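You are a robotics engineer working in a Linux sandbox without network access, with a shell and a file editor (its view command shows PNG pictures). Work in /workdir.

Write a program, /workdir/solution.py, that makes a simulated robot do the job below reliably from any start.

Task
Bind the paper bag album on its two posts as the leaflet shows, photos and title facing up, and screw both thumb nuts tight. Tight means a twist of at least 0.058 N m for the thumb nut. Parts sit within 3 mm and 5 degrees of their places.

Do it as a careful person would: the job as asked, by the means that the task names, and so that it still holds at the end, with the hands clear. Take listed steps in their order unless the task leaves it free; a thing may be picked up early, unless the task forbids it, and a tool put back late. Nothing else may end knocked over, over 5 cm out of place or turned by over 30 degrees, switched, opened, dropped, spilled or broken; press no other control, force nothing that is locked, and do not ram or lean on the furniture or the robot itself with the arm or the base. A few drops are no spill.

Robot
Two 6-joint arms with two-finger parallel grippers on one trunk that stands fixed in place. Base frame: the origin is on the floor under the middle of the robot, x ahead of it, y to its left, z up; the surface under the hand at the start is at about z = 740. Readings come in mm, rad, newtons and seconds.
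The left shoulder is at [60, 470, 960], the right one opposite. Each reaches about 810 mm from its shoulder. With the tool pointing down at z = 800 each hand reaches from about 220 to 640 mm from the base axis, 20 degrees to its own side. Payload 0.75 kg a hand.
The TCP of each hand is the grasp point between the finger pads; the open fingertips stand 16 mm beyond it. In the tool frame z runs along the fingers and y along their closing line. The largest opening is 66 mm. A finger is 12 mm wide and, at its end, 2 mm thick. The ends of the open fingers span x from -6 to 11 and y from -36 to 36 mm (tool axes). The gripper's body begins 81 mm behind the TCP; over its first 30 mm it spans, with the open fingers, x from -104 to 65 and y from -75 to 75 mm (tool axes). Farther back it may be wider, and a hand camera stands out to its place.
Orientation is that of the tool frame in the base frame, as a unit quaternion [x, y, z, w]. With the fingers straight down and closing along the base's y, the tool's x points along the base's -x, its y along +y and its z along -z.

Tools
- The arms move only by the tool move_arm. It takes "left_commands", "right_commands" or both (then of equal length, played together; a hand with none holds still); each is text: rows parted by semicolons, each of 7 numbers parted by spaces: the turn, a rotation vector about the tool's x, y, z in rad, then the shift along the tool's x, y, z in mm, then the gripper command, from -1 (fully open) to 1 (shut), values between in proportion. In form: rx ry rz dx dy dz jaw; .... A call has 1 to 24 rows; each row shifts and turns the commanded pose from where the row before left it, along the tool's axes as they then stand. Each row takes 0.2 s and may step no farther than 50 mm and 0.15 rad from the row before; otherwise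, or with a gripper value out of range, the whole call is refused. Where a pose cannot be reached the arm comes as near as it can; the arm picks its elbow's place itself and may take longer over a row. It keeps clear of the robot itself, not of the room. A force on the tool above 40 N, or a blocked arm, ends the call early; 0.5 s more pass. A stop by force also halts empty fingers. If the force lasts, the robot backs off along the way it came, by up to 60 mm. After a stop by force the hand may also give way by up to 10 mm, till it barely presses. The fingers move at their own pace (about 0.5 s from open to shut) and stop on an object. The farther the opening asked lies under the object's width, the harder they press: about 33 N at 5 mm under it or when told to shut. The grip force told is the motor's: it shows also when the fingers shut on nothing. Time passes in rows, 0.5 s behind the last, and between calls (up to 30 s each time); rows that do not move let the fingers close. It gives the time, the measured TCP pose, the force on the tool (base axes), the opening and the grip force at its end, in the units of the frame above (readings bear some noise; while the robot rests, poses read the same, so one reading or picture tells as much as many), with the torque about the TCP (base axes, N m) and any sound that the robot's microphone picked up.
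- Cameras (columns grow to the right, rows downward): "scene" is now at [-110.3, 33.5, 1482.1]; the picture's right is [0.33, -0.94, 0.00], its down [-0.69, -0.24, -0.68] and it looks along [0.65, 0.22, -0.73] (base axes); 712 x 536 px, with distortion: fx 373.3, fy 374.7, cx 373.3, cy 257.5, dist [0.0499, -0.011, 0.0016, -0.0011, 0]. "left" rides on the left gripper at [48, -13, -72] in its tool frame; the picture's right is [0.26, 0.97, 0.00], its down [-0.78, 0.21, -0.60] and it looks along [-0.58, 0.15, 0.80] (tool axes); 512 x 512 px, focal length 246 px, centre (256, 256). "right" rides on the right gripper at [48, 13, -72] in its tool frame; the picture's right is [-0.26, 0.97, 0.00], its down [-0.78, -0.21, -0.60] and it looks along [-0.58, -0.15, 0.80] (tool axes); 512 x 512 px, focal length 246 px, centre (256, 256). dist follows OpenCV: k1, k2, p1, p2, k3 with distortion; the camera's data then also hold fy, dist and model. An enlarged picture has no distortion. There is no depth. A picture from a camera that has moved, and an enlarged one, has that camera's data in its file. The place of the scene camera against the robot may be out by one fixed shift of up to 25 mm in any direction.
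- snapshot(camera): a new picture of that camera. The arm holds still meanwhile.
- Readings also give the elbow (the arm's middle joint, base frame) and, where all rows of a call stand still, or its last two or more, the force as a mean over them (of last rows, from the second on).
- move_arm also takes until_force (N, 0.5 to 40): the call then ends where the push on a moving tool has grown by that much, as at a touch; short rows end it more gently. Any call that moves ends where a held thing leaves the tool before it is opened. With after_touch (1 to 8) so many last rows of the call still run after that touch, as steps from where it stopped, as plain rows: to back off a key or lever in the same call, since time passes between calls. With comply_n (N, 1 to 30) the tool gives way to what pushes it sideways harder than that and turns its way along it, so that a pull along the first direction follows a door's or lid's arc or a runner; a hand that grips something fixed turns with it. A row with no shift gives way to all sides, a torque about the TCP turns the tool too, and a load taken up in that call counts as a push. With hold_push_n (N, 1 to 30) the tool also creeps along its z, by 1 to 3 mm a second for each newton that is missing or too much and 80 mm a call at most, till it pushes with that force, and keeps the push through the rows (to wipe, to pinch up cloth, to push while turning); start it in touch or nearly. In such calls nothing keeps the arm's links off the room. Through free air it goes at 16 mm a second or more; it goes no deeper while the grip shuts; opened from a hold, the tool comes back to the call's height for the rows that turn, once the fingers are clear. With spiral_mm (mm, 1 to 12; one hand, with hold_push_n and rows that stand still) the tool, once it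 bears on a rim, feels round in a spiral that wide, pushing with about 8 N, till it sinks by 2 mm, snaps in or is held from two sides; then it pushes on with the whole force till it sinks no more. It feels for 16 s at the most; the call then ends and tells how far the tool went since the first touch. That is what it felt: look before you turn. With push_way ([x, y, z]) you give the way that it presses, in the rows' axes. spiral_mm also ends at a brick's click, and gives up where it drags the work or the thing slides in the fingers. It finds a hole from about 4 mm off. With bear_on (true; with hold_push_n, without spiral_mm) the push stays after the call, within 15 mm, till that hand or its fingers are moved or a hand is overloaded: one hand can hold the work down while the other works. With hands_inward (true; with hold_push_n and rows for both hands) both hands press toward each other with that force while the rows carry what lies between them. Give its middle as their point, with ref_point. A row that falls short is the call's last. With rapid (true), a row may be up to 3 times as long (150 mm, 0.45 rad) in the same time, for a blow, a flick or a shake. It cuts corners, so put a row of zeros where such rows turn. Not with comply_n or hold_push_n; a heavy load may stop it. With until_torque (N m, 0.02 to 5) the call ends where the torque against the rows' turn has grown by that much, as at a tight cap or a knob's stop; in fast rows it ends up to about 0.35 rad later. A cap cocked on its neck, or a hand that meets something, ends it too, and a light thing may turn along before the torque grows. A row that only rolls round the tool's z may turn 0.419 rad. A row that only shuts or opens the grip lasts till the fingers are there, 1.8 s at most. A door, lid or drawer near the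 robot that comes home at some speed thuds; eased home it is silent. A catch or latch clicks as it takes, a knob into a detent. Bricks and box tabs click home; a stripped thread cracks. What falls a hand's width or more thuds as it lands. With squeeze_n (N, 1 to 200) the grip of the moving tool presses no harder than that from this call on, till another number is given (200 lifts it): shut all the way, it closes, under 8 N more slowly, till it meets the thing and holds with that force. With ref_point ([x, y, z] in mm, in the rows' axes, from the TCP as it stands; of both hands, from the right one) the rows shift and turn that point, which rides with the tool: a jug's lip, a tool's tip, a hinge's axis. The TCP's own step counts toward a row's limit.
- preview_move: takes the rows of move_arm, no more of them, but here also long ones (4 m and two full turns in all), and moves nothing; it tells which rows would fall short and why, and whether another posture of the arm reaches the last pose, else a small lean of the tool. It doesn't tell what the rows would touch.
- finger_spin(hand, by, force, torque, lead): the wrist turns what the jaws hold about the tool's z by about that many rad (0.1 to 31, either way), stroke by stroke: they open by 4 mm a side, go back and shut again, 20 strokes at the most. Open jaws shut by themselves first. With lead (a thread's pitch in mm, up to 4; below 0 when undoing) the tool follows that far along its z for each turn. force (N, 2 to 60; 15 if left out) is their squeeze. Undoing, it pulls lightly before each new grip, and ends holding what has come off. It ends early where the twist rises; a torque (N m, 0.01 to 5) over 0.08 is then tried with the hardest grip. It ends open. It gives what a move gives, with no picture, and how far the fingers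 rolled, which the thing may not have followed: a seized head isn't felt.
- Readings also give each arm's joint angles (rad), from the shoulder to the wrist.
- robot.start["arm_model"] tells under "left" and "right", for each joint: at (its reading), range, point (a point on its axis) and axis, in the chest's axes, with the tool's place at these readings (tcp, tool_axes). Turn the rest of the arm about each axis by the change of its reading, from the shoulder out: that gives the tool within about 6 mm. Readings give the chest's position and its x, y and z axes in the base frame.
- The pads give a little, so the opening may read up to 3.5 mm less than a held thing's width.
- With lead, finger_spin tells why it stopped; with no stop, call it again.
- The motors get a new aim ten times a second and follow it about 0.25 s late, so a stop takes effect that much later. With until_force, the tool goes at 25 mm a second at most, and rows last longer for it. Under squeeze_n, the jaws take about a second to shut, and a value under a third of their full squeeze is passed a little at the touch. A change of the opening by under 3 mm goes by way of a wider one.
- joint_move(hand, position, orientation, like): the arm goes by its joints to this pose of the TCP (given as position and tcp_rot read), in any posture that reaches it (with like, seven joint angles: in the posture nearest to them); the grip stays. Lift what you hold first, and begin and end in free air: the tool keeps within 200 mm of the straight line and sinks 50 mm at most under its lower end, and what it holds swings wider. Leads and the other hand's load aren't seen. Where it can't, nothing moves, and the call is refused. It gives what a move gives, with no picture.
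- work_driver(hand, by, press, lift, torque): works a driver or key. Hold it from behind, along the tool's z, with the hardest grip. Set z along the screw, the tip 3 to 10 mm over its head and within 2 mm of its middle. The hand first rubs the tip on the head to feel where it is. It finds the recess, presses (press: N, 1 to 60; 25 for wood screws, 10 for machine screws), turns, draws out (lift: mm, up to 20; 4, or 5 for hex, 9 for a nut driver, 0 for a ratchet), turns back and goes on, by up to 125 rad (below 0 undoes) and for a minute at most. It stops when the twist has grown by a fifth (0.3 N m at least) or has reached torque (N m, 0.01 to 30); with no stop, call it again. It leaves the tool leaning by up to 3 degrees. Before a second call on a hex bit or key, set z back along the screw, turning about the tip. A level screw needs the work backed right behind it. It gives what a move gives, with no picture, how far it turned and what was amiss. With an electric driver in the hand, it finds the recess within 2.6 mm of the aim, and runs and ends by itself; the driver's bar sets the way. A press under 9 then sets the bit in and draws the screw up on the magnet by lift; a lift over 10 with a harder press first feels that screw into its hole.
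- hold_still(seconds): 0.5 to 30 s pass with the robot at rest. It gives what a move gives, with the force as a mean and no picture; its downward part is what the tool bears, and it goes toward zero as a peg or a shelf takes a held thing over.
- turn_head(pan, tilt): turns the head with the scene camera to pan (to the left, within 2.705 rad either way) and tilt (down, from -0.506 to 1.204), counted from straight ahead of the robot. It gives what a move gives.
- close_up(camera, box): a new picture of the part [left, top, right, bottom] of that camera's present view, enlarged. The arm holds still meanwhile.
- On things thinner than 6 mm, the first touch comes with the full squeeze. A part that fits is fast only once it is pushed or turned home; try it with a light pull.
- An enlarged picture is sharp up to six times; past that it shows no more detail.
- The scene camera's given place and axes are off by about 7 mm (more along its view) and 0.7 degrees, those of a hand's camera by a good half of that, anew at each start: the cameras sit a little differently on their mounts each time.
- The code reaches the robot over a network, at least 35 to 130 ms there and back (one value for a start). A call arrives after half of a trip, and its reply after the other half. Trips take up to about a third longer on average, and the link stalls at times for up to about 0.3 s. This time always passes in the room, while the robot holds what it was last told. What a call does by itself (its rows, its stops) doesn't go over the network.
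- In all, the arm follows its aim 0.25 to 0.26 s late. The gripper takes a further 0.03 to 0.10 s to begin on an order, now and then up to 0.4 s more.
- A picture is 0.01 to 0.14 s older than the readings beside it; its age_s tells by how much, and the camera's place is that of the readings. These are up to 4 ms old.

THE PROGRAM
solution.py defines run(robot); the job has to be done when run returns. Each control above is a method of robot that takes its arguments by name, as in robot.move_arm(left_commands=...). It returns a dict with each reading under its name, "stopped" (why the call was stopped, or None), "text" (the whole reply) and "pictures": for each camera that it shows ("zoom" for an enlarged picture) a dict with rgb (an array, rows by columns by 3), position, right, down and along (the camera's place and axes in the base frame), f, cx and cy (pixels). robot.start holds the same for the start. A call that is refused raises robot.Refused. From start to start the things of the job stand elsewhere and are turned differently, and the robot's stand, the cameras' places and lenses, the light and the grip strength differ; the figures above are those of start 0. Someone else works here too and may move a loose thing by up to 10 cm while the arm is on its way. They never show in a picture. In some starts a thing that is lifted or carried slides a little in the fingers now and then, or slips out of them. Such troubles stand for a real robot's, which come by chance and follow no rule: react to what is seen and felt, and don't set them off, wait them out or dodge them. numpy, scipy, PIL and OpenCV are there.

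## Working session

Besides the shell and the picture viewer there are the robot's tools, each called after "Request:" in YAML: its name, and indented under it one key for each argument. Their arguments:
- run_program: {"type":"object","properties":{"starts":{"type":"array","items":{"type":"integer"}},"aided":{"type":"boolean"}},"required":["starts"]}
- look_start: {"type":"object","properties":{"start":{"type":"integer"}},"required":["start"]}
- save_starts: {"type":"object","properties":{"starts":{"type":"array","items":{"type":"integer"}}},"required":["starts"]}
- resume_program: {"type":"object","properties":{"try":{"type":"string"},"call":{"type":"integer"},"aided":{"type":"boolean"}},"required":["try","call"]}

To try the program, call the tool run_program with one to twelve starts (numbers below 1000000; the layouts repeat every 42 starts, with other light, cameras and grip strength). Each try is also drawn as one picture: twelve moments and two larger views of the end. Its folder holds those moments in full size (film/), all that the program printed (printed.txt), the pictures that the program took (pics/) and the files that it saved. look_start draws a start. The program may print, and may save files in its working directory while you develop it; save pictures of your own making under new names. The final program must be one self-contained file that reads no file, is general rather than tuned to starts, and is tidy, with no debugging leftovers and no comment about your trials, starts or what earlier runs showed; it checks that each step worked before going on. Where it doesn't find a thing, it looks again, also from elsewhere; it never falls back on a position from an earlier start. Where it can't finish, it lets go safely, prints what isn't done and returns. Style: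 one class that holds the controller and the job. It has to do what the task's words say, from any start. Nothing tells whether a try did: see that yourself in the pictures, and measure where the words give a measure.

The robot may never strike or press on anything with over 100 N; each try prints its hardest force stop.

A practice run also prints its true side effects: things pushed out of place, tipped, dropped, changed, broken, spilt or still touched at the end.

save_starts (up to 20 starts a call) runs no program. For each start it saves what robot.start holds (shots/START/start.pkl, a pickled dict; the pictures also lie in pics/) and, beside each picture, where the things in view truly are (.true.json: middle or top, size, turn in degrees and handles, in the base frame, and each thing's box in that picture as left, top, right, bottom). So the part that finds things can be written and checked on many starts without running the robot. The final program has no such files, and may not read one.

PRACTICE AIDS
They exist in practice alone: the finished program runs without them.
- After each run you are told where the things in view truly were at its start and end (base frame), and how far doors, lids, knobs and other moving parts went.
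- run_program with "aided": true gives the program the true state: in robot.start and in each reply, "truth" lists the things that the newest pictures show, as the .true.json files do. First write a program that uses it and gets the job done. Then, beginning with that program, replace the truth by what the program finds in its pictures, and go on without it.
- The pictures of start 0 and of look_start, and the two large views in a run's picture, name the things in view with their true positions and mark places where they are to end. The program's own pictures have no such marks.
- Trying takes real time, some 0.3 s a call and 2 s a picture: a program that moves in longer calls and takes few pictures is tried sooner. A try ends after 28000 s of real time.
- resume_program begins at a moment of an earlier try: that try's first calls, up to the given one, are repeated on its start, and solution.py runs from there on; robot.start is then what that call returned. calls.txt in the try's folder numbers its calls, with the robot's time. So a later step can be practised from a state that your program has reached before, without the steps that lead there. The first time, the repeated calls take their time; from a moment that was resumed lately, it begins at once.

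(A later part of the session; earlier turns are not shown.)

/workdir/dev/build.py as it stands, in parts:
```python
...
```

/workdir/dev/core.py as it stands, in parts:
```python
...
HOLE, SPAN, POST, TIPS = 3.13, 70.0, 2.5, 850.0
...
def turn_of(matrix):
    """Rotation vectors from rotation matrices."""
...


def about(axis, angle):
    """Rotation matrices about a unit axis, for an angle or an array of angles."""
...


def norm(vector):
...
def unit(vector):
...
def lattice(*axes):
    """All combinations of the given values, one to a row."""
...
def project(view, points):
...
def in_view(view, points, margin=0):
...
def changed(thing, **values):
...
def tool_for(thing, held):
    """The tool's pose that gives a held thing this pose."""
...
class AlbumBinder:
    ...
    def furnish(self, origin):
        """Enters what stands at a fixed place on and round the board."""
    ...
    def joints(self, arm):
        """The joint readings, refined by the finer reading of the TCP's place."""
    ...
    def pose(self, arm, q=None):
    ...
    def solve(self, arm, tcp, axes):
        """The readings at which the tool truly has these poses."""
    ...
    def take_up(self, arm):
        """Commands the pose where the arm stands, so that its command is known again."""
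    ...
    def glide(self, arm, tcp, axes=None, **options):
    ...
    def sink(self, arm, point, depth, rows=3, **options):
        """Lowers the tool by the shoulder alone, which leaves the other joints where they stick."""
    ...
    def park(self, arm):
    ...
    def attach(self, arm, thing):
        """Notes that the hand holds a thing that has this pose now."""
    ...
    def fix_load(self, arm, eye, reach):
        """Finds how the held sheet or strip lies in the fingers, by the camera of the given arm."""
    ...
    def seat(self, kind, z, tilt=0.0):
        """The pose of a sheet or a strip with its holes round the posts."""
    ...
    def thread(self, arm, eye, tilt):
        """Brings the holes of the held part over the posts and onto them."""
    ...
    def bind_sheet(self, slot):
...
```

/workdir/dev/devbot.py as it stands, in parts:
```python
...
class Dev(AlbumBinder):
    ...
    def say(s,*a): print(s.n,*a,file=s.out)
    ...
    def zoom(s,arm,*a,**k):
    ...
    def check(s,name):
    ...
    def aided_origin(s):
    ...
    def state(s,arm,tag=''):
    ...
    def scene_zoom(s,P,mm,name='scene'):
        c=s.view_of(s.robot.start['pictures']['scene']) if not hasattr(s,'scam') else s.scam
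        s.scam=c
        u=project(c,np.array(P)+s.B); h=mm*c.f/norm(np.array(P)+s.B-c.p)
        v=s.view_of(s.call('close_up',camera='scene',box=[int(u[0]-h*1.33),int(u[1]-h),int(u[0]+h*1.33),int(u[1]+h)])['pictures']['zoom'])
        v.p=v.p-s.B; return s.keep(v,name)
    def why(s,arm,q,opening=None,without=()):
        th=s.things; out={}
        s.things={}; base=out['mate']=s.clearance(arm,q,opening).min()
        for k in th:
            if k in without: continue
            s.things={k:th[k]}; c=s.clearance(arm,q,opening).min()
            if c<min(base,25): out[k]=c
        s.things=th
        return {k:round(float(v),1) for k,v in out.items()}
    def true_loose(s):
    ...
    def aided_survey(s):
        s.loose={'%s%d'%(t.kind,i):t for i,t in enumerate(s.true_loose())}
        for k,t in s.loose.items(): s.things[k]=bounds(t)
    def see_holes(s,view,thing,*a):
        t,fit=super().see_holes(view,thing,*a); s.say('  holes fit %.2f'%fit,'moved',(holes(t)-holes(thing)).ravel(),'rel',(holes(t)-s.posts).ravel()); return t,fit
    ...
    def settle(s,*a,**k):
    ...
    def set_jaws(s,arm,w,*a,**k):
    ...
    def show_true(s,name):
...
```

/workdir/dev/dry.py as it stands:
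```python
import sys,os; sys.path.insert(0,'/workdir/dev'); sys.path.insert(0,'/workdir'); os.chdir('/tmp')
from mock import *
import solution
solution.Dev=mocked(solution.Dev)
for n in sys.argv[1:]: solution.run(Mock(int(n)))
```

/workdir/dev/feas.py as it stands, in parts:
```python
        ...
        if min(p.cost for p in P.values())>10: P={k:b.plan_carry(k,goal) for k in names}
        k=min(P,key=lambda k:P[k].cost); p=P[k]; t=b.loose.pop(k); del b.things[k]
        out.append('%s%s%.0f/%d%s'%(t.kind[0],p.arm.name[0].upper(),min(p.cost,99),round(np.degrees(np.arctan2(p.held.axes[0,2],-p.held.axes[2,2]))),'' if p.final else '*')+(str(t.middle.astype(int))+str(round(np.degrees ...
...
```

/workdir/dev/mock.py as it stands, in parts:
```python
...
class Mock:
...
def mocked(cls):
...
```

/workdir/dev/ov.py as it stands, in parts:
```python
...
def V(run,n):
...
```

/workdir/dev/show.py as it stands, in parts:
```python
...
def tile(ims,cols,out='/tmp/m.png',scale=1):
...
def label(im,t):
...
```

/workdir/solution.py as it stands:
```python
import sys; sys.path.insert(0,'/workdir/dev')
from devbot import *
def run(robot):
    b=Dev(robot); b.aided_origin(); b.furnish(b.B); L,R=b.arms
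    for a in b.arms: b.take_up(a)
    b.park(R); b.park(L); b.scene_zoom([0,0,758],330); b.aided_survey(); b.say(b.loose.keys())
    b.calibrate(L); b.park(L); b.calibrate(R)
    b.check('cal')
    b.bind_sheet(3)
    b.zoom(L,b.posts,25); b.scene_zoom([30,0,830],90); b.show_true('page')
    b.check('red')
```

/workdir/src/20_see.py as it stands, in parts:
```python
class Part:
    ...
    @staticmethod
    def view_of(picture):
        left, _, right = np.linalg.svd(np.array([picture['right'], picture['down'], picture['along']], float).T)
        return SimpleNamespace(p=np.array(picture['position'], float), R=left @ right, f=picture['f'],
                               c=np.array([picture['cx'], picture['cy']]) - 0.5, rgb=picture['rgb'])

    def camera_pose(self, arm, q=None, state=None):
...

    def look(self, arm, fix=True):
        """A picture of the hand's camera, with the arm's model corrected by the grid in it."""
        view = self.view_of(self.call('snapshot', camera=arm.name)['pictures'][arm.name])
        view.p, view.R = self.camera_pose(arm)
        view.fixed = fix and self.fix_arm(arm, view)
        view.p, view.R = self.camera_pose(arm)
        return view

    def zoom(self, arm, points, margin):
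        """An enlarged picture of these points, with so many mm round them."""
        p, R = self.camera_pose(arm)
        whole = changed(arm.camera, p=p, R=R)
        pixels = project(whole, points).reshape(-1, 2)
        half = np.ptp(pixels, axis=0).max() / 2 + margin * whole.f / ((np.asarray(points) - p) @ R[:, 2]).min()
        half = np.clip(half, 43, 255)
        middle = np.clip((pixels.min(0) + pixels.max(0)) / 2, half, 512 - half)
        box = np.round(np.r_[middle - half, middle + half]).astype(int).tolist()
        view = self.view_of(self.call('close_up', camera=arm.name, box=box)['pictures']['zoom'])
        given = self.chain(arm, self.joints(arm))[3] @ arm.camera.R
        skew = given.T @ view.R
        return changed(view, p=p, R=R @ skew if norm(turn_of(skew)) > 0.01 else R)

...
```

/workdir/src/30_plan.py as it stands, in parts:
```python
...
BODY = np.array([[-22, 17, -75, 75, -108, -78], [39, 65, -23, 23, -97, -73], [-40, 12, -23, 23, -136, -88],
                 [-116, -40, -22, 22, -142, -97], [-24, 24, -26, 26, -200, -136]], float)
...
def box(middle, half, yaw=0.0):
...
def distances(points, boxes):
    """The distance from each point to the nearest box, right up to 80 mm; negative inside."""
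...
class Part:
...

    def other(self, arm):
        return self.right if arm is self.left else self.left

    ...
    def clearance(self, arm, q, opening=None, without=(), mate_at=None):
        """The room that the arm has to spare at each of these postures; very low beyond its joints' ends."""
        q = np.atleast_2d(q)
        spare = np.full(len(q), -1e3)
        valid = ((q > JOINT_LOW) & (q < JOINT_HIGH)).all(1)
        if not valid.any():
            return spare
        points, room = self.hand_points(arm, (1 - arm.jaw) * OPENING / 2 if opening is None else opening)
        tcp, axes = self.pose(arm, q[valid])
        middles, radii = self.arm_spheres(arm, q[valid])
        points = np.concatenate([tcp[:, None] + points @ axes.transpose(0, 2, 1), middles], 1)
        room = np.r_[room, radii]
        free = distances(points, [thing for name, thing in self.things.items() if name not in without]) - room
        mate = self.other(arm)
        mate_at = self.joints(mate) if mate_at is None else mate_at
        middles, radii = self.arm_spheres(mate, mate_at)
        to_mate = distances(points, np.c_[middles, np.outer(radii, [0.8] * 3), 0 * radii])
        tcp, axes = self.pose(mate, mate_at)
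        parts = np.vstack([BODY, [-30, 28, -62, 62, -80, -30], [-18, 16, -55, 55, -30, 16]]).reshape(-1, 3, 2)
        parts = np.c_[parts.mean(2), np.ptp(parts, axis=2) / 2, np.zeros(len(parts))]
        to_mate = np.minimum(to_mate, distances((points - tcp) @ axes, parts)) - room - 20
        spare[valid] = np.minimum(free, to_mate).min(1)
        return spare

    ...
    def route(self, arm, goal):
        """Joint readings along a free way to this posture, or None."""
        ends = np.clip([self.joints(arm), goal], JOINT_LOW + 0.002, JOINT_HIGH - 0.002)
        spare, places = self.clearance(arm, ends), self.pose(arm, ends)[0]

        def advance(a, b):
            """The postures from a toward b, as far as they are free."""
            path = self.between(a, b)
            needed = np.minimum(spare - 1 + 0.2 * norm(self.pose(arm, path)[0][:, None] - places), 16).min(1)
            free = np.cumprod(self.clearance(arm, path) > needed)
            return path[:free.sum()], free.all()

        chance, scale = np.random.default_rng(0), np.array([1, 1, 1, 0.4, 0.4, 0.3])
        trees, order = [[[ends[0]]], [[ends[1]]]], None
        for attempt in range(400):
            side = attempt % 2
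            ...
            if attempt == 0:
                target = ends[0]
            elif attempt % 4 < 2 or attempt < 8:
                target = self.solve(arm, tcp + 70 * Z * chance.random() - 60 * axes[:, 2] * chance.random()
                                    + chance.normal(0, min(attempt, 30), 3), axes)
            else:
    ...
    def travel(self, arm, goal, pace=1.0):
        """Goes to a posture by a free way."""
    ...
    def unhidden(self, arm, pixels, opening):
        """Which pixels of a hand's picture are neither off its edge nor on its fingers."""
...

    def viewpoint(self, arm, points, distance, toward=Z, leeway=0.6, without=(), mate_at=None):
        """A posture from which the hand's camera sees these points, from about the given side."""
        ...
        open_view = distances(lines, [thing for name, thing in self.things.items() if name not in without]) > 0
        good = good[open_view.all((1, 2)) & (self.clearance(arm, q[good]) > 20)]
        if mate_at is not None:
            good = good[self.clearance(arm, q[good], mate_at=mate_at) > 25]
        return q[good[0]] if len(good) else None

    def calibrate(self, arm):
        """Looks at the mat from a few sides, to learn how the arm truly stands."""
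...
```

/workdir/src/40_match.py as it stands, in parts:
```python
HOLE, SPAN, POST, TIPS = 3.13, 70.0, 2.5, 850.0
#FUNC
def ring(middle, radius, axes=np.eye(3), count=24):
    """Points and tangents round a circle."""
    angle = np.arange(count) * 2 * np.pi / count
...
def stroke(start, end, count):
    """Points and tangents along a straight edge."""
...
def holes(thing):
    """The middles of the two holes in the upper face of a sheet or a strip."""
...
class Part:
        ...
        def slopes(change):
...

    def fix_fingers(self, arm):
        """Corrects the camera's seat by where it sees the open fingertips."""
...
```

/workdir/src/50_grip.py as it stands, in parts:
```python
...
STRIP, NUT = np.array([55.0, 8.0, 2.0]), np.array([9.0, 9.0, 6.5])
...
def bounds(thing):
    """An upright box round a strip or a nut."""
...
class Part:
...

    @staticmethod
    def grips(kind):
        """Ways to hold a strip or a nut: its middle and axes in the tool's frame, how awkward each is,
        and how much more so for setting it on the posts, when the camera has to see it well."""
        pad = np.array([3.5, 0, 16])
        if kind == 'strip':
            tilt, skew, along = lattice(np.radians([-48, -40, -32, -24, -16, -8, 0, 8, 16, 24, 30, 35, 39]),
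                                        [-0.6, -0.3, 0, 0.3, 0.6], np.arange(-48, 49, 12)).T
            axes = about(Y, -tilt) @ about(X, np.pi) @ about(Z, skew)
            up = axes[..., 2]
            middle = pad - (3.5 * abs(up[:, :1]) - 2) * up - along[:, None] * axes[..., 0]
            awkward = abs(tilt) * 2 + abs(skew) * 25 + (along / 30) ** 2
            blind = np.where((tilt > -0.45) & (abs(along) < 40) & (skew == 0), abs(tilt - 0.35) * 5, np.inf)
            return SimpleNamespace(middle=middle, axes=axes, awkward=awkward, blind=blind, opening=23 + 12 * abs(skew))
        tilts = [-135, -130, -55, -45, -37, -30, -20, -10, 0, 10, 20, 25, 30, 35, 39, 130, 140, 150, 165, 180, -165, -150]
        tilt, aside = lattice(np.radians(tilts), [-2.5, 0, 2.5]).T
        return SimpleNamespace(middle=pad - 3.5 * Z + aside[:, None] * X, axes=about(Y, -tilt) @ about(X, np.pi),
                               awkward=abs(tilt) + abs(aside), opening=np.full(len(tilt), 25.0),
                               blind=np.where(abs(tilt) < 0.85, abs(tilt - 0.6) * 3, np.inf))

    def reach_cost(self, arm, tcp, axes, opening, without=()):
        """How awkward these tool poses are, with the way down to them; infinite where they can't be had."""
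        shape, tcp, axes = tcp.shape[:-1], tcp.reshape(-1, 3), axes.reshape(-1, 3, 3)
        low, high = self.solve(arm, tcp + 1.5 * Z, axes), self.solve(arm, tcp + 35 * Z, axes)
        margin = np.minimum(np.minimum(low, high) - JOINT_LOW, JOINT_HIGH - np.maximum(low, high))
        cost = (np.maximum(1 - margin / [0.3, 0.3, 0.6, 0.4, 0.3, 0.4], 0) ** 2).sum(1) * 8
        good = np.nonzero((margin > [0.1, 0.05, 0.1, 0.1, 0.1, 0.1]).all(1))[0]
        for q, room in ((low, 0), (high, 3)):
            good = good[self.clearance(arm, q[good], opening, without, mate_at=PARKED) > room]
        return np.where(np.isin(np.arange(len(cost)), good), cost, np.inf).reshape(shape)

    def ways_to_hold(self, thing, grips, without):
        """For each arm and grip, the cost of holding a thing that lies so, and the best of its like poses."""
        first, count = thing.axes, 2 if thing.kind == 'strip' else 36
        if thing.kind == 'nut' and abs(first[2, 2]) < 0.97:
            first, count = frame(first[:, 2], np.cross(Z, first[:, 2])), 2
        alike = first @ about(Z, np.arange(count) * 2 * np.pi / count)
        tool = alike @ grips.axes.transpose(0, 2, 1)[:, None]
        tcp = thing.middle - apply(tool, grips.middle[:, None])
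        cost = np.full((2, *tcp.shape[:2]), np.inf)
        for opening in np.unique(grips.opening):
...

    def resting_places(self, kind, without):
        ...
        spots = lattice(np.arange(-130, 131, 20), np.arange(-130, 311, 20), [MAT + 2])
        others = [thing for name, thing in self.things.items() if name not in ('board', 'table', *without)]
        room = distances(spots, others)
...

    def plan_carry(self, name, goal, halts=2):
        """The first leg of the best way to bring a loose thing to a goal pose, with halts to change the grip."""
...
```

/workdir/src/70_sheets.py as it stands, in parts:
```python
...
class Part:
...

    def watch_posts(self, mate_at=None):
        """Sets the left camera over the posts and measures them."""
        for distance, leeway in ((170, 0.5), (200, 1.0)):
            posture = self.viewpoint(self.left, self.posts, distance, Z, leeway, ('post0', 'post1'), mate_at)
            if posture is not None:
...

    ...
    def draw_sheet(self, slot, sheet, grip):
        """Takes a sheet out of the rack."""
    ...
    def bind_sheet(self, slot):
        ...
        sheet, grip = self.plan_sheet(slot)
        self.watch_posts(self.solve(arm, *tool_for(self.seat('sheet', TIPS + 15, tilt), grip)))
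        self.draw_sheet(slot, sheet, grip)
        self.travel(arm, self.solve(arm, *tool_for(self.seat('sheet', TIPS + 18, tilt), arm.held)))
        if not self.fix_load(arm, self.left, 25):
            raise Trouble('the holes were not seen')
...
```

```bash
cd /workdir; python3 - <<'EOF'
p='/workdir/src/30_plan.py'; t=open(p).read()
t=t.replace("needed = np.minimum(spare - 1 + 0.2 * norm(self.pose(arm, path)[0][:, None] - places), 16).min(1)",
"needed = np.minimum(slack + 0.12 * norm(self.pose(arm, path)[0][:, None] - places), 15).min(1)")
t=t.replace("        spare, places = self.clearance(arm, ends), self.pose(arm, ends)[0]\n","        spare, places = self.clearance(arm, ends), self.pose(arm, ends)[0]\n        slack = np.minimum(spare - 1, 0.6 * spare)\n")
t=t.replace("""            elif attempt % 4 < 2 or attempt < 8:
""","""            elif attempt % 8 in (3, 4):
                target = trees[side][-1][-1] - 0.4 * chance.random() * np.eye(6)[1]
            elif attempt % 4 < 2 or attempt < 8:
""").replace("range(400)","range(1000)")
open(p,'w').write(t)
EOF
python3 dev/build.py; time python3 dev/dry.py $(seq 0 41) 2>&1 | grep -v -E 'dict_keys|TRUE'
```

```text
Traceback (most recent call last):
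  File "/workdir/dev/dry.py", line 5, in <module>
    for n in sys.argv[1:]: solution.run(Mock(int(n)))
                           ~~~~~~~~~~~~^^^^^^^^^^^^^^
  File "/workdir/solution.py", line 9, in run
    b.bind_sheet(3)
    ~~~~~~~~~~~~^^^
  File "/workdir/dev/core.py", line 1103, in bind_sheet
    self.travel(arm, self.solve(arm, *tool_for(self.seat('sheet', TIPS + 18, tilt), arm.held)))
    ~~~~~~~~~~~^^^^^^^^^^^^^^^^^^^^^^^^^^^^^^^^^^^^^^^^^^^^^^^^^^^^^^^^^^^^^^^^^^^^^^^^^^^^^^^^
  File "/workdir/dev/core.py", line 731, in travel
    raise Trouble('no free way for the %s arm' % arm.name)
RuntimeError: no free way for the right arm
real	0m24.763s
user	0m24.508s
sys	0m0.438s
```

```bash
cd /workdir; cat > /tmp/t4.py <<'EOF'
import sys,os,time; sys.path.insert(0,'/workdir/dev'); os.chdir('/tmp')
from mock import *
from devbot import *
for n in range(42):
    b=mocked(Dev)(Mock(n)); b.aided_origin(); b.furnish(b.B); b.aided_survey(); out=[]; L,R=b.arms
    b.park(L); b.park(R); t0=time.time()
    try: b.bind_sheet(3); print(n,'%.1f'%(time.time()-t0),end='; ')
    except Exception as e:
        q=b.solve(R,*tool_for(b.seat('sheet',868,.1),R.held))
        print('\n',n,b.B,b.joints(R),q,b.why(R,q),b.why(R,b.joints(R)),b.joints(L))
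EOF
python3 /tmp/t4.py
```

```text
0 0.6; 1 0.6; 2 3.9; 3 0.6; 4 4.4; 
 5 [515. -20.   0.] [-0.02  0.61  1.23  1.15  1.47  1.32] [ 0.87  0.76  1.78 -2.62  1.    1.2 ] {'mate': 11.6} {'mate': 925.0} [0.64 0.84 0.77 0.17 0.96 1.87]
6 3.6; 7 0.7; 8 2.2; 9 3.5; 10 4.5; 11 0.6; 12 0.6; 13 1.4; 14 3.0; 15 2.0; 16 1.9; 17 1.0; 18 4.4; 19 4.2; 20 4.3; 
 21 [515.  80.   0.] [0.19 0.63 1.14 1.08 1.3  1.49] [ 0.97  0.91  1.42 -2.51  0.82  1.05] {'mate': 29.1, 'post0': 15.9, 'post1': 15.9, 'sheet0': 16.1, 'sheet1': 19.1} {'mate': 925.0} [0.49 0.71 0.93 0.3  1.39 2.2 ]
22 3.0; 23 1.2; 24 1.9; 25 1.2; 26 1.8; 27 1.8; 28 1.8; 29 1.8; 30 4.3; 31 0.6; 32 7.3; 33 6.9; 34 4.3; 35 1.3; 36 1.7; 37 5.1; 38 4.9; 39 1.8; 40 7.7; 41 4.7; 
```

```bash
cd /workdir; python3 - <<'EOF'
p='/workdir/src/70_sheets.py'; t=open(p).read()
t=t.replace("""        self.watch_posts(self.solve(arm, *tool_for(self.seat('sheet', TIPS + 15, tilt), grip)))
        self.draw_sheet(slot, sheet, grip)
        self.travel(arm, self.solve(arm, *tool_for(self.seat('sheet', TIPS + 18, tilt), arm.held)))
""","""        self.park(self.left)
        self.draw_sheet(slot, sheet, grip)
        tcp, axes = tool_for(self.seat('sheet', TIPS + 30, tilt), arm.held)
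        self.travel(arm, self.solve(arm, tcp - 14 * Y, axes))
        self.watch_posts()
""").replace("def watch_posts(self, mate_at=None):","def watch_posts(self):").replace("distance, Z, leeway, ('post0', 'post1'), mate_at)","distance, unit(Z + 0.25 * Y), leeway, ('post0', 'post1'))").replace("((170, 0.5), (200, 1.0))","((175, 0.3), (210, 0.8))")
open(p,'w').write(t)
p='/workdir/src/30_plan.py'; t=open(p).read()
t=t.replace("""        tcp, axes = self.pose(mate, mate_at)
        parts = np.vstack([BODY, [-30, 28, -62, 62, -80, -30], [-18, 16, -55, 55, -30, 16]]).reshape(-1, 3, 2)
""","""        tcp, axes = self.pose(mate, mate_at)
        if mate.held is not None:
            load = box([0, -50, 0], [50, 58, 0]) if mate.held.kind == 'sheet' else box([0, 0, 0], [55, 0, 0])
            to_mate = np.minimum(to_mate, distances(((points - tcp) @ axes - mate.held.middle) @ mate.held.axes, load))
        parts = np.vstack([BODY, [-30, 28, -62, 62, -80, -30], [-18, 16, -55, 55, -30, 16]]).reshape(-1, 3, 2)
""")
t=t.replace("leeway=0.6, without=(), mate_at=None):","leeway=0.6, without=()):").replace("""        if mate_at is not None:
            good = good[self.clearance(arm, q[good], mate_at=mate_at) > 25]
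""","").replace("(self.clearance(arm, q[good]) > 20)]","(self.clearance(arm, q[good]) > 15)]")
open(p,'w').write(t)
EOF
python3 dev/build.py; sed -i "s/print(n,'%.1f'%(time.time()-t0),end='; ')/print(n,'%.1f'%(time.time()-t0),(b.camera_pose(L)[0]-b.posts.mean(0)).astype(int),end='; ')/" /tmp/t4.py; python3 /tmp/t4.py
```

```text
0 0.5 [  0  40 163]; 1 0.5 [  0  40 163]; 2 0.5 [  0  40 163]; 3 0.5 [  0  40 163]; 4 1.1 [  0  40 163]; 5 0.4 [  0  41 166]; 6 0.5 [  0  40 163]; 7 0.5 [  0  40 163]; 8 0.7 [  0  40 163]; 9 0.5 [  0  40 163]; 10 0.5 [  0  40 163]; 11 0.5 [  0  40 163]; 12 0.5 [  0  40 163]; 13 0.6 [  0  40 163]; 14 0.6 [  0  40 163]; 15 0.7 [  0  40 163]; 16 0.7 [  0  40 163]; 17 1.2 [  0  40 163]; 18 1.1 [  0  40 163]; 19 1.1 [  0  40 163]; 20 1.1 [  0  40 163]; 21 0.4 [  0  40 163]; 22 0.5 [  0  40 163]; 23 0.6 [  0  40 163]; 24 0.8 [  0  40 163]; 25 0.5 [  0  40 163]; 26 0.7 [  0  40 163]; 27 0.7 [  0  40 163]; 28 0.9 [  0  40 163]; 29 0.8 [  0  40 163]; 30 1.1 [  0  40 163]; 31 0.6 [  0  40 163]; 32 0.5 [  0  41 166]; 33 0.5 [  0  41 166]; 34 1.1 [  0  40 163]; 35 0.6 [  0  40 163]; 36 0.7 [  0  40 163]; 37 0.8 [  0  40 163]; 38 0.8 [  0  40 163]; 39 0.7 [  0  40 163]; 40 0.6 [  0  41 167]; 41 1.1 [  0  40 163]; 
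```

```bash
cd /workdir; python3 - <<'EOF'
p='/workdir/src/40_match.py'; t=open(p).read()
a=t.index("    def fix_fingers")
t=t[:a]+'''    @staticmethod
    def outline_of(view, thing):
        """The edges that a strip or a nut shows to a camera."""
        if thing.kind == 'strip':
            a, b, c, d = thing.middle + (STRIP * [[-1, -1, 1], [1, -1, 1], [1, 1, 1], [-1, 1, 1]]) @ thing.axes.T
            return np.vstack([stroke(a, b, 22)[1:-1], stroke(b, c, 7)[1:-1], stroke(c, d, 22)[1:-1], stroke(d, a, 7)[1:-1]]
                             + [ring(hole, HOLE, thing.axes, 12) for hole in holes(thing)])
        skin = np.vstack([ring(thing.middle + z * thing.axes[:, 2], r, thing.axes, 40)[:, 0] for z, r in NUT_SHAPE])
        hull = skin[cv2.convexHull(project(view, skin).astype(np.float32), returnPoints=False)[:, 0]]
        hull = np.vstack([hull, hull[:1]])
        length = np.r_[0, np.cumsum(norm(np.diff(project(view, hull), axis=0)))]
        marks = np.linspace(0, length[-1], 48, endpoint=False)
        points = np.stack([np.interp(marks, length, column) for column in hull.T], 1)
        along = np.diff(hull, axis=0)[np.searchsorted(length, marks, 'right') - 1]
        return np.stack([points, unit(along)], 1)

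    def visible(self, view, points, without=()):
        """Which points the camera has a free view of."""
        lines = points[:, None] + np.arange(4, 160, 4)[:, None] * unit(view.p - points)[:, None]
        free = in_view(view, points, 3) & (distances(lines, self.obstacles(without)) > 0).all(1)
        if view.arm is not None:
            arm = self.left if view.arm == 'left' else self.right
            p, R = self.camera_pose(arm)
            free &= self.unhidden(arm, project(changed(arm.camera, p=p, R=R), points), self.width(arm)) > 2
        return free

    def support(self, view, points, tangents):
        """How clearly edges run through these points in these directions."""
        pixels = project(view, points)
        along = project(view, points + 0.1 * tangents) - pixels
        facing = 2 * np.arctan2(along[..., 0], -along[..., 1])
        edges = cv2.remap(self.edges(view), pixels.reshape(-1, pixels.shape[-2], 2).astype(np.float32), None,
                          cv2.INTER_LINEAR).reshape(pixels.shape)
        return np.maximum(edges[..., 0] * np.cos(facing) + edges[..., 1] * np.sin(facing), 0)

    def see_loose(self, view, thing, reach, swing, without=()):
        """Shifts and turns a lying strip or nut till it fits the picture; gives the fit and the share in view."""
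        grain = norm(thing.middle - view.p) / view.f
        for step in (max(reach / 14, grain), grain / 3):
            outline = self.outline_of(view, thing)
            seen = self.visible(view, outline[:, 0], without)
            if seen.sum() < 10:
                return thing, 0.0, 0.0
            shifts = np.linspace(-reach, reach, 2 * int(reach / step) + 3)
            swings = np.linspace(-swing, swing, 2 * int(swing * 40 / step) + 1) * (swing * 40 >= step)
            moves = lattice(shifts, shifts, swings)
            turned = about(Z, moves[:, 2]).transpose(0, 2, 1)
            points = (outline[seen, 0] - thing.middle) @ turned + (thing.middle + moves * [1, 1, 0])[:, None]
            fit = self.support(view, points, outline[seen, 1] @ turned).mean(1)
            best = (fit * (1 - 0.03 * norm(moves[:, :2]) / reach)).argmax()
            thing = changed(thing, middle=thing.middle + moves[best] * [1, 1, 0], axes=turned[best].T @ thing.axes)
            reach, swing = 1.5 * step, min(swing, 1.5 * step / 40)
        return thing, fit[best], seen.mean()

'''+t[a:]
t=t.replace("HOLE, SPAN, POST, TIPS = 3.13, 70.0, 2.5, 850.0\n","HOLE, SPAN, POST, TIPS = 3.13, 70.0, 2.5, 850.0\n# A nut's radius at some heights over its middle.\nNUT_SHAPE = ((-6.5, 8.8), (4.0, 8.8), (5.3, 6.0), (6.2, 3.0), (6.5, 0.1))\n")
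open(p,'w').write(t)
p='/workdir/src/30_plan.py'; t=open(p).read()
t=t.replace("[thing for name, thing in self.things.items() if name not in without]","self.obstacles(without)")
t=t.replace("    def other(self, arm):","""    def obstacles(self, without=()):
        boxes = {**self.things, **{name: bounds(thing) for name, thing in self.loose.items()}}
        return [value for name, value in boxes.items() if name not in without]

    def other(self, arm):""")
open(p,'w').write(t)
p='/workdir/src/50_grip.py'; t=open(p).read()
t=t.replace("[thing for name, thing in self.things.items() if name not in ('board', 'table', *without)]","self.obstacles(['board', 'table', *without])")
open(p,'w').write(t)
p='/workdir/src/20_see.py'; t=open(p).read()
t=t.replace("""    def view_of(picture):""","""    def view_of(picture, arm=None):""").replace("rgb=picture['rgb'])","rgb=picture['rgb'], arm=arm)")
t=t.replace("['pictures'][arm.name])","['pictures'][arm.name], arm.name)").replace("['pictures']['zoom'])","['pictures']['zoom'], arm.name)")
open(p,'w').write(t)
p='/workdir/dev/devbot.py'; t=open(p).read()
t=t.replace("        for k,t in s.loose.items(): s.things[k]=bounds(t)\n","")
t+='''    def see_loose(s,view,thing,*a,**k):
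        t,fit,share=super().see_loose(view,thing,*a,**k); s.say('  loose fit %.2f share %.2f'%(fit,share),t.middle,'moved',t.middle-thing.middle,'%.1f'%np.degrees(turn_of(t.axes@thing.axes.T)[2])); return t,fit,share
'''
t=t.replace("""        th=s.things; out={}
        s.things={};""","""        keep=s.things,s.loose; th={**s.things,**{k:bounds(t) for k,t in s.loose.items()}}; out={}
        s.things={}; s.loose={};""").replace("        s.things=th\n","        s.things,s.loose=keep\n")
open(p,'w').write(t)
EOF
sed -i 's/; del b.things\[k\]$//' dev/feas.py
cat > src/75_loose.py <<'EOF'
#FUNC
class Part:
    # -------------------------------------------------------- strips and nuts

    def approach(self, plan):
        """Brings the open hand over a loose thing and looks whether it still lies there."""
        arm = plan.arm
        self.park(self.other(arm))
        self.set_jaws(arm, plan.opening, 1)
        tcp, axes = tool_for(plan.taken, plan.held)
        self.travel(arm, self.solve(arm, tcp + 35 * Z, axes))
        self.look(arm)
        view = self.zoom(arm, self.outline_of(self.eye(arm), plan.taken)[:, 0], 10)
        plan.taken, fit, share = self.see_loose(view, plan.taken, 5, 0.06 * (plan.held.kind == 'strip'), [plan.name])
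        return fit > 0.3 or share < 0.15

    def take(self, plan):
        """Grips a loose thing and lifts it."""
        arm, thing, point = plan.arm, plan.taken, plan.held.middle
        tcp, axes = tool_for(thing, plan.held)
        self.glide(arm, tcp + 16 * Z, axes, pace=0.4)
        self.settle(arm, thing.middle + 16 * Z, axes, point, 1.0, (-2, 2), tries=3)
        self.glide(arm, tcp + 2 * Z, axes, pace=0.2)
        self.settle(arm, thing.middle, axes, point, 1.2, (0, 4), (0.04, 0.04, 0.03), tries=2)
        self.sink(arm, point, self.slopes(arm, point)[1][2] - thing.middle[2] + (thing.kind == 'strip'))
        width = self.set_jaws(arm, 0, 1, squeeze_n=14)
        self.attach(arm, thing)
        arm.held.middle[1] = point[1]
        del self.loose[plan.name]
        self.glide(arm, tcp + 35 * Z, axes, pace=0.4)
        return 12 < width < 22
EOF
python3 - <<'EOF'
p='/workdir/src/20_see.py'; t=open(p).read()
t=t.replace("    def look(self, arm, fix=True):",'''    def eye(self, arm):
        """The hand's camera as it stands."""
        p, R = self.camera_pose(arm)
        return changed(arm.camera, p=p, R=R)

    def look(self, arm, fix=True):''')
t=t.replace("""        p, R = self.camera_pose(arm)
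        whole = changed(arm.camera, p=p, R=R)
""","""        whole = self.eye(arm)
        p, R = whole.p, whole.R
""")
open(p,'w').write(t)
p='/workdir/src/40_match.py'; t=open(p).read()
t=t.replace("""            p, R = self.camera_pose(arm)
            free &= self.unhidden(arm, project(changed(arm.camera, p=p, R=R), points), self.width(arm)) > 2""","""            free &= self.unhidden(arm, project(self.eye(arm), points), self.width(arm)) > 2""")
open(p,'w').write(t)
EOF
python3 dev/build.py
cat > solution.py <<'EOF'
import sys; sys.path.insert(0,'/workdir/dev')
from devbot import *
def run(robot):
    b=Dev(robot); b.aided_origin(); b.furnish(b.B); L,R=b.arms
    for a in b.arms: b.take_up(a)
    b.park(R); b.park(L); b.scene_zoom([0,0,758],330); b.aided_survey(); b.say(b.loose.keys())
    b.calibrate(L); b.park(L); b.calibrate(R)
    b.check('cal')
    b.bind_sheet(3)
    b.zoom(L,b.posts,25); b.scene_zoom([30,0,830],90); b.show_true('page')
    b.check('red')
    P=[b.plan_carry(k,b.seat('strip',846),0) for k in b.loose if 'strip' in k]; p=min(P,key=lambda p:p.cost); A=p.arm
    b.say(p.name,p.cost,p.held)
    b.say(b.approach(p)); b.say(b.take(p)); b.look(A); b.fix_load(A,A,8)
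    tcp,T=tool_for(b.seat('strip',870),A.held)
    b.travel(A,b.solve(A,tcp,T)); b.look(A); b.check('strip')
    for d in ([0,20,0],[0,-20,0],[20,0,0],[-30,-20,0]):
        b.glide(A,tcp+d,T); b.look(A)
    b.glide(A,tcp,T)
    b.thread(A,A,0)
    b.glide(A,*tool_for(b.seat('strip',b.top+6),A.held),pace=.2,learn=False); b.state(A); b.look(A,fix=False)
    b.set_jaws(A,24,1); b.glide(A,tcp,T); b.look(A); b.scene_zoom([30,0,830],90); b.show_true('strip')
    b.check('end')
EOF
```

```text
(no output)
```

Request:
run_program:
  starts: [0,5]
  aided: true

```text
start 0: the program ran to its end; ended at 112 s after 87 calls; force stops 0; side effects: none; picture: runs/020_start0/film.png
truly, at the start (base frame, mm): paper bag page middle [521.0, -55.0, 819.0], turned -180.0 degrees; spacer strip middle [541.0, 306.0, 760.0], turned -132.0 degrees; paper bag page middle [347.0, -55.0, 819.0], turned -180.0 degrees; spacer strip middle [349.0, 260.0, 760.0], turned -75.0 degrees; paper bag page middle [463.0, -55.0, 819.0], turned -180.0 degrees; spacer strip middle [400.0, 401.0, 760.0], turned -74.0 degrees; paper bag page middle [405.0, -55.0, 819.0], turned -180.0 degrees; spacer strip middle [520.0, 486.0, 770.0], turned -90.0 degrees; floral front cover middle [582.0, -55.0, 822.0], turned -22.0 degrees; thumb nut middle [527.0, 52.0, 765.0], turned -136.0 degrees; thumb nut middle [388.0, 97.0, 765.0], turned 17.0 degrees; post-bound back cover middle [505.0, 180.0, 826.0], turned -90.0 degrees; binding project board middle [465.0, 180.0, 774.0], turned -90.0 degrees
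truly, at the end (base frame, mm): paper bag page middle [504.0, 180.0, 810.0], turned -90.0 degrees; spacer strip middle [541.0, 306.0, 760.0], turned -132.0 degrees; paper bag page middle [346.0, -55.0, 819.0], turned -180.0 degrees; spacer strip middle [504.0, 232.0, 812.0], turned 90.0 degrees; paper bag page middle [462.0, -55.0, 819.0], turned -180.0 degrees; spacer strip middle [400.0, 401.0, 760.0], turned -74.0 degrees; paper bag page middle [404.0, -55.0, 819.0], turned -180.0 degrees; spacer strip middle [520.0, 486.0, 770.0], turned -90.0 degrees; floral front cover middle [582.0, -55.0, 822.0], turned -20.0 degrees; thumb nut middle [527.0, 52.0, 765.0], turned -136.0 degrees; thumb nut middle [388.0, 97.0, 765.0], turned 17.0 degrees; post-bound back cover middle [505.0, 181.0, 826.0], turned -90.0 degrees; binding project board middle [465.0, 180.0, 774.0], turned -90.0 degrees; album binding leaflet middle [792.0, 123.0, 873.0], turned -90.0 degrees

start 5: the program ran to its end; ended at 122 s after 99 calls; force stops 0; side effects: none; picture: runs/020_start5/film.png
truly, at the start (base frame, mm): paper bag page middle [571.0, -255.0, 819.0], turned -180.0 degrees; spacer strip middle [426.0, 288.0, 760.0], turned 76.0 degrees; paper bag page middle [397.0, -255.0, 819.0], turned -180.0 degrees; spacer strip middle [463.0, 15.0, 760.0], turned -15.0 degrees; paper bag page middle [513.0, -255.0, 819.0], turned -180.0 degrees; spacer strip middle [421.0, 106.0, 760.0], turned -95.0 degrees; paper bag page middle [455.0, -255.0, 819.0], turned -180.0 degrees; spacer strip middle [570.0, 286.0, 770.0], turned -90.0 degrees; floral front cover middle [632.0, -255.0, 822.0], turned -17.0 degrees; thumb nut middle [636.0, 336.0, 750.0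], turned 10.0 degrees; thumb nut middle [649.0, 205.0, 765.0], turned 120.0 degrees; post-bound back cover middle [555.0, -20.0, 826.0], turned -90.0 degrees; binding project board middle [515.0, -20.0, 774.0], turned -90.0 degrees
truly, at the end (base frame, mm): paper bag page middle [554.0, -20.0, 810.0], turned -90.0 degrees; spacer strip middle [426.0, 288.0, 760.0], turned 76.0 degrees; paper bag page middle [396.0, -255.0, 819.0], turned -180.0 degrees; spacer strip middle [463.0, 15.0, 760.0], turned -15.0 degrees; paper bag page middle [512.0, -255.0, 819.0], turned -180.0 degrees; spacer strip middle [554.0, 33.0, 812.0], turned -90.0 degrees; paper bag page middle [454.0, -255.0, 819.0], turned -180.0 degrees; spacer strip middle [570.0, 286.0, 770.0], turned -90.0 degrees; floral front cover middle [632.0, -255.0, 822.0], turned -15.0 degrees; thumb nut middle [649.0, 205.0, 765.0], turned 120.0 degrees; post-bound back cover middle [555.0, -19.0, 826.0], turned -90.0 degrees; binding project board middle [515.0, -20.0, 774.0], turned -90.0 degrees; album binding leaflet middle [839.0, 60.0, 873.0], turned -86.0 degrees
```

```bash
cd /workdir; cut -c1-220 runs/020_start0/out.txt; echo; cut -c1-200 runs/020_start5/out.txt | tail -45; ls runs/020_start5/*.pkl | xargs -n1 basename | tr '\n' ' '
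```

```text
5 dict_keys(['strip0', 'strip1', 'strip2', 'strip3', 'nut4', 'nut5'])
8 look left True 5.1 [-0.99 -1.5  -0.83]
10 look left True 4.1 [-0.75 -0.54 -0.48]
12 look left True 5.6 [0.85 1.21 0.03]
16 look right True 1.1 [ 3.05 -0.8   5.25]
18 look right True 12.6 [-1.16 -0.8  -2.  ]
20 look right True 4.3 [-0.02  0.    0.17]
20 CHECK cal
22   jaws 30 -> 30.0 0.0 dt 0.9
25 look right True 13.2 [0.7  0.52 1.82]
26   settle 0.57 in 0
27   jaws 0 -> 6.6 33.3 dt 1.0
33 look left True 6.0 [-0.35 -1.19  1.07]
34   posts fit 0.56 [ 4.83 52.17 74.8  52.21]
35   holes fit 0.60 moved [ 0.39  0.67 -4.26  0.37  1.4  -5.31] rel [ -0.84 -12.91  30.23  -0.82 -12.43  28.98]
37   settle 0.89 in 2
38   holes fit 0.70 moved [ 0.59 -0.72 -0.35  0.58 -0.48 -0.52] rel [ 1.11  1.1  10.27  1.14  1.51 10.04]
39   settle 0.51 in 1
42   holes fit 0.69 moved [-0.05  0.14  0.6  -0.05  0.1   0.74] rel [-0.18 -0.81 -3.06 -0.15 -0.88 -2.76]
43   jaws 14 -> 13.6 0.0 dt 1.4
46   TRUE [([39.0, 0.0, 810.0], -90.0, 0, [806.0, 814.0])]
46 CHECK red
46 strip1 0.9122419590427218 namespace(kind='strip', middle=array([ 3.79, -0.  , 15.  ]), axes=array([[ 0.96, -0.  ,  0.28],
       [ 0.  , -1.  , -0.  ],
       [ 0.28,  0.  , -0.96]]))
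49   jaws 23.0 -> 22.9 0.0 dt 1.0
51 look left True 3.7 [-0.2  -0.03 -0.11]
52   loose fit 0.80 share 1.00 [-115.67   80.    760.  ] moved [0.33 0.   0.  ] 0.2
52 True
55   settle 0.63 in 2
57   settle 0.53 in 1
59   jaws 0 -> 15.4 13.1 dt 1.1
60 True
61 look left True 1.6 [-0.03  0.02  0.01]
62   holes fit 0.70 moved [-0.67  0.01  1.06 -0.59 -0.21 -0.71] rel [ -87.29   38.81  -51.63 -224.71   20.11  -53.3 ]
65 look left True 6.1 [0.79 0.19 0.35]
65 CHECK strip
67 look left True 7.1 [-0.06  0.39  0.09]
69 look left True 1.5 [-0.15 -0.28 -0.07]
71 look left True 2.0 [ 0.11  0.23 -0.04]
73 look left True 3.3 [-0.13 -0.25  0.09]
76   settle 0.15 in 2
77   holes fit 0.46 moved [-0.04 -0.34 -0.03 -0.04 -0.02  0.01] rel [ 1.11 -0.93 10.32  1.13 -0.59  9.19]
78   settle 0.26 in 1
81   holes fit 0.62 moved [ 0.01  0.29  0.1   0.01 -0.01 -0.05] rel [-0.44 -0.14 -1.51 -0.41 -0.35 -1.95]
82  left t 109.8 [ 29.84  52.44 829.67] z [ 0.29  0.01 -0.96] w 15.2 13.0 F [1.9, -0.2, 3.2]
83 look left False -1.0 [0. 0. 0.]
84   jaws 24 -> 24.2 0.0 dt 1.0
86 look left True 3.0 [-0.02  0.22  0.  ]
87   TRUE [([39.0, 52.0, 812.0], 90.0, 0, [810.0, 814.0])]
87 CHECK end

27   settle 0.91 in 0
28   jaws 0 -> 6.8 21.9 dt 1.0
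36 look left True 4.8 [1.08 0.19 1.18]
37   posts fit 0.48 [ 4.56 52.28 74.45 52.46]
38   holes fit 0.71 moved [ 1.34  1.76 -1.92  1.34  1.14 -2.23] rel [  6.06 -10.35  34.39   6.17 -11.24  34.64]
40   settle 1.04 in 2
41   holes fit 0.53 moved [-0.14 -0.41 -0.4  -0.14 -0.46 -0.48] rel [ 0.42 -0.52  9.79  0.54 -0.43  9.87]
42   settle 0.49 in 1
45   holes fit 0.58 moved [ 0.18 -0.37  0.74  0.18  0.45  0.71] rel [ 0.58 -0.4  -2.03  0.69  0.18 -2.21]
46   jaws 14 -> 13.7 0.2 dt 1.4
49   TRUE [([39.0, 0.0, 810.0], -90.0, 0, [806.0, 814.0])]
49 CHECK red
49 strip2 3.3608450876087805 namespace(kind='strip', middle=array([12.7 ,  0.  , 23.71]), axes=array([[ 0.78, -0.  ,  0.63],
       [ 0.  , -1.  , -0.  ],
       [ 0.63,  0.  , -0.78]]))
52   jaws 23.0 -> 23.0 0.1 dt 0.9
54 look left True 3.3 [-0.03 -0.85  0.12]
55   loose fit 0.85 share 1.00 [-94.   126.08 760.  ] moved [0.   0.08 0.  ] 0.0
55 True
56   settle 0.26 in 0
57   settle 0.19 in 0
59   jaws 0 -> 15.1 12.8 dt 1.2
60 True
61 look left True 1.6 [ 0.03 -0.01 -0.  ]
62   holes fit 0.76 moved [ 0.22 -0.32 -0.17  0.27  0.41  0.63] rel [-137.8    76.5   -55.56 -137.89   71.    -54.89]
64 look left True 1.7 [0.28 0.23 0.22]
64 CHECK strip
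66 look left True 1.4 [0.11 0.06 0.26]
68 look left True 1.1 [-0.23 -0.23 -0.25]
70 look left True 3.0 [0.2  0.24 0.1 ]
72 look left True 1.9 [ 0.12 -0.04  0.16]
74   settle 0.81 in 1
75   holes fit 0.69 moved [ 0.14 -0.04  0.08  0.14  0.06 -0.17] rel [ 0.18 -1.17  9.85  0.29 -1.61  9.16]
76   settle 0.54 in 1
79   holes fit 0.63 moved [-0.   -0.09  0.02 -0.    0.    0.03] rel [-1.59  1.52 -2.9  -1.47  1.42 -2.79]
83   settle 1.65 in 3
84   holes fit 0.76 moved [-0.03  0.02  0.08 -0.03 -0.08 -0.21] rel [-0.17  1.31  6.06 -0.06  1.13  5.31]
90   settle 1.81 in 6
93   holes fit 0.65 moved [ 0.06 -0.05 -0.37  0.05  0.02  0.99] rel [ 0.33  0.47 -4.65  0.43  0.72 -3.43]
94  left t 119.3 [ 16.32  53.78 826.57] z [ 0.61 -0.   -0.79] w 15.1 13.2 F [-1.9, 2.3, 3.8]
95 look left False -1.0 [0. 0. 0.]
96   jaws 24 -> 24.1 0.0 dt 1.5
98 look left True 1.6 [-0.12 -0.07 -0.01]
99   TRUE [([39.0, 53.0, 812.0], -90.0, 0, [810.0, 814.0])]
99 CHECK end
ck_cal.pkl ck_end.pkl ck_red.pkl ck_strip.pkl log.pkl v0005_scene.pkl v0007_leftz.pkl v0008_left.pkl v0010_leftz.pkl v0011_left.pkl v0013_left.pkl v0016_rightz.pkl v0017_right.pkl v0019_right.pkl v0021_right.pkl v0026_right.pkl v0036_left.pkl v0037_leftz.pkl v0038_leftz.pkl v0041_leftz.pkl v0045_leftz.pkl v0048_leftz.pkl v0049_scene.pkl v0054_left.pkl v0055_leftz.pkl v0061_left.pkl v0062_leftz.pkl v0064_left.pkl v0066_left.pkl v0068_left.pkl v0070_left.pkl v0072_left.pkl v0075_leftz.pkl v0079_leftz.pkl v0084_leftz.pkl v0093_leftz.pkl v0095_left.pkl v0098_left.pkl v0099_scene.pkl 
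```

```bash
cd /workdir; python3 - <<'EOF'
import sys; sys.path.insert(0,'/workdir/dev')
from ov import *
ims=[label(V('020_start0',n).rgb,n) for n in (65,67,69,71,77,81)]+[label(V('020_start5',n).rgb,n) for n in (64,66,68,70,79,93)]
tile(ims,4,scale=.75)
EOF
```

```text
(no output)
```

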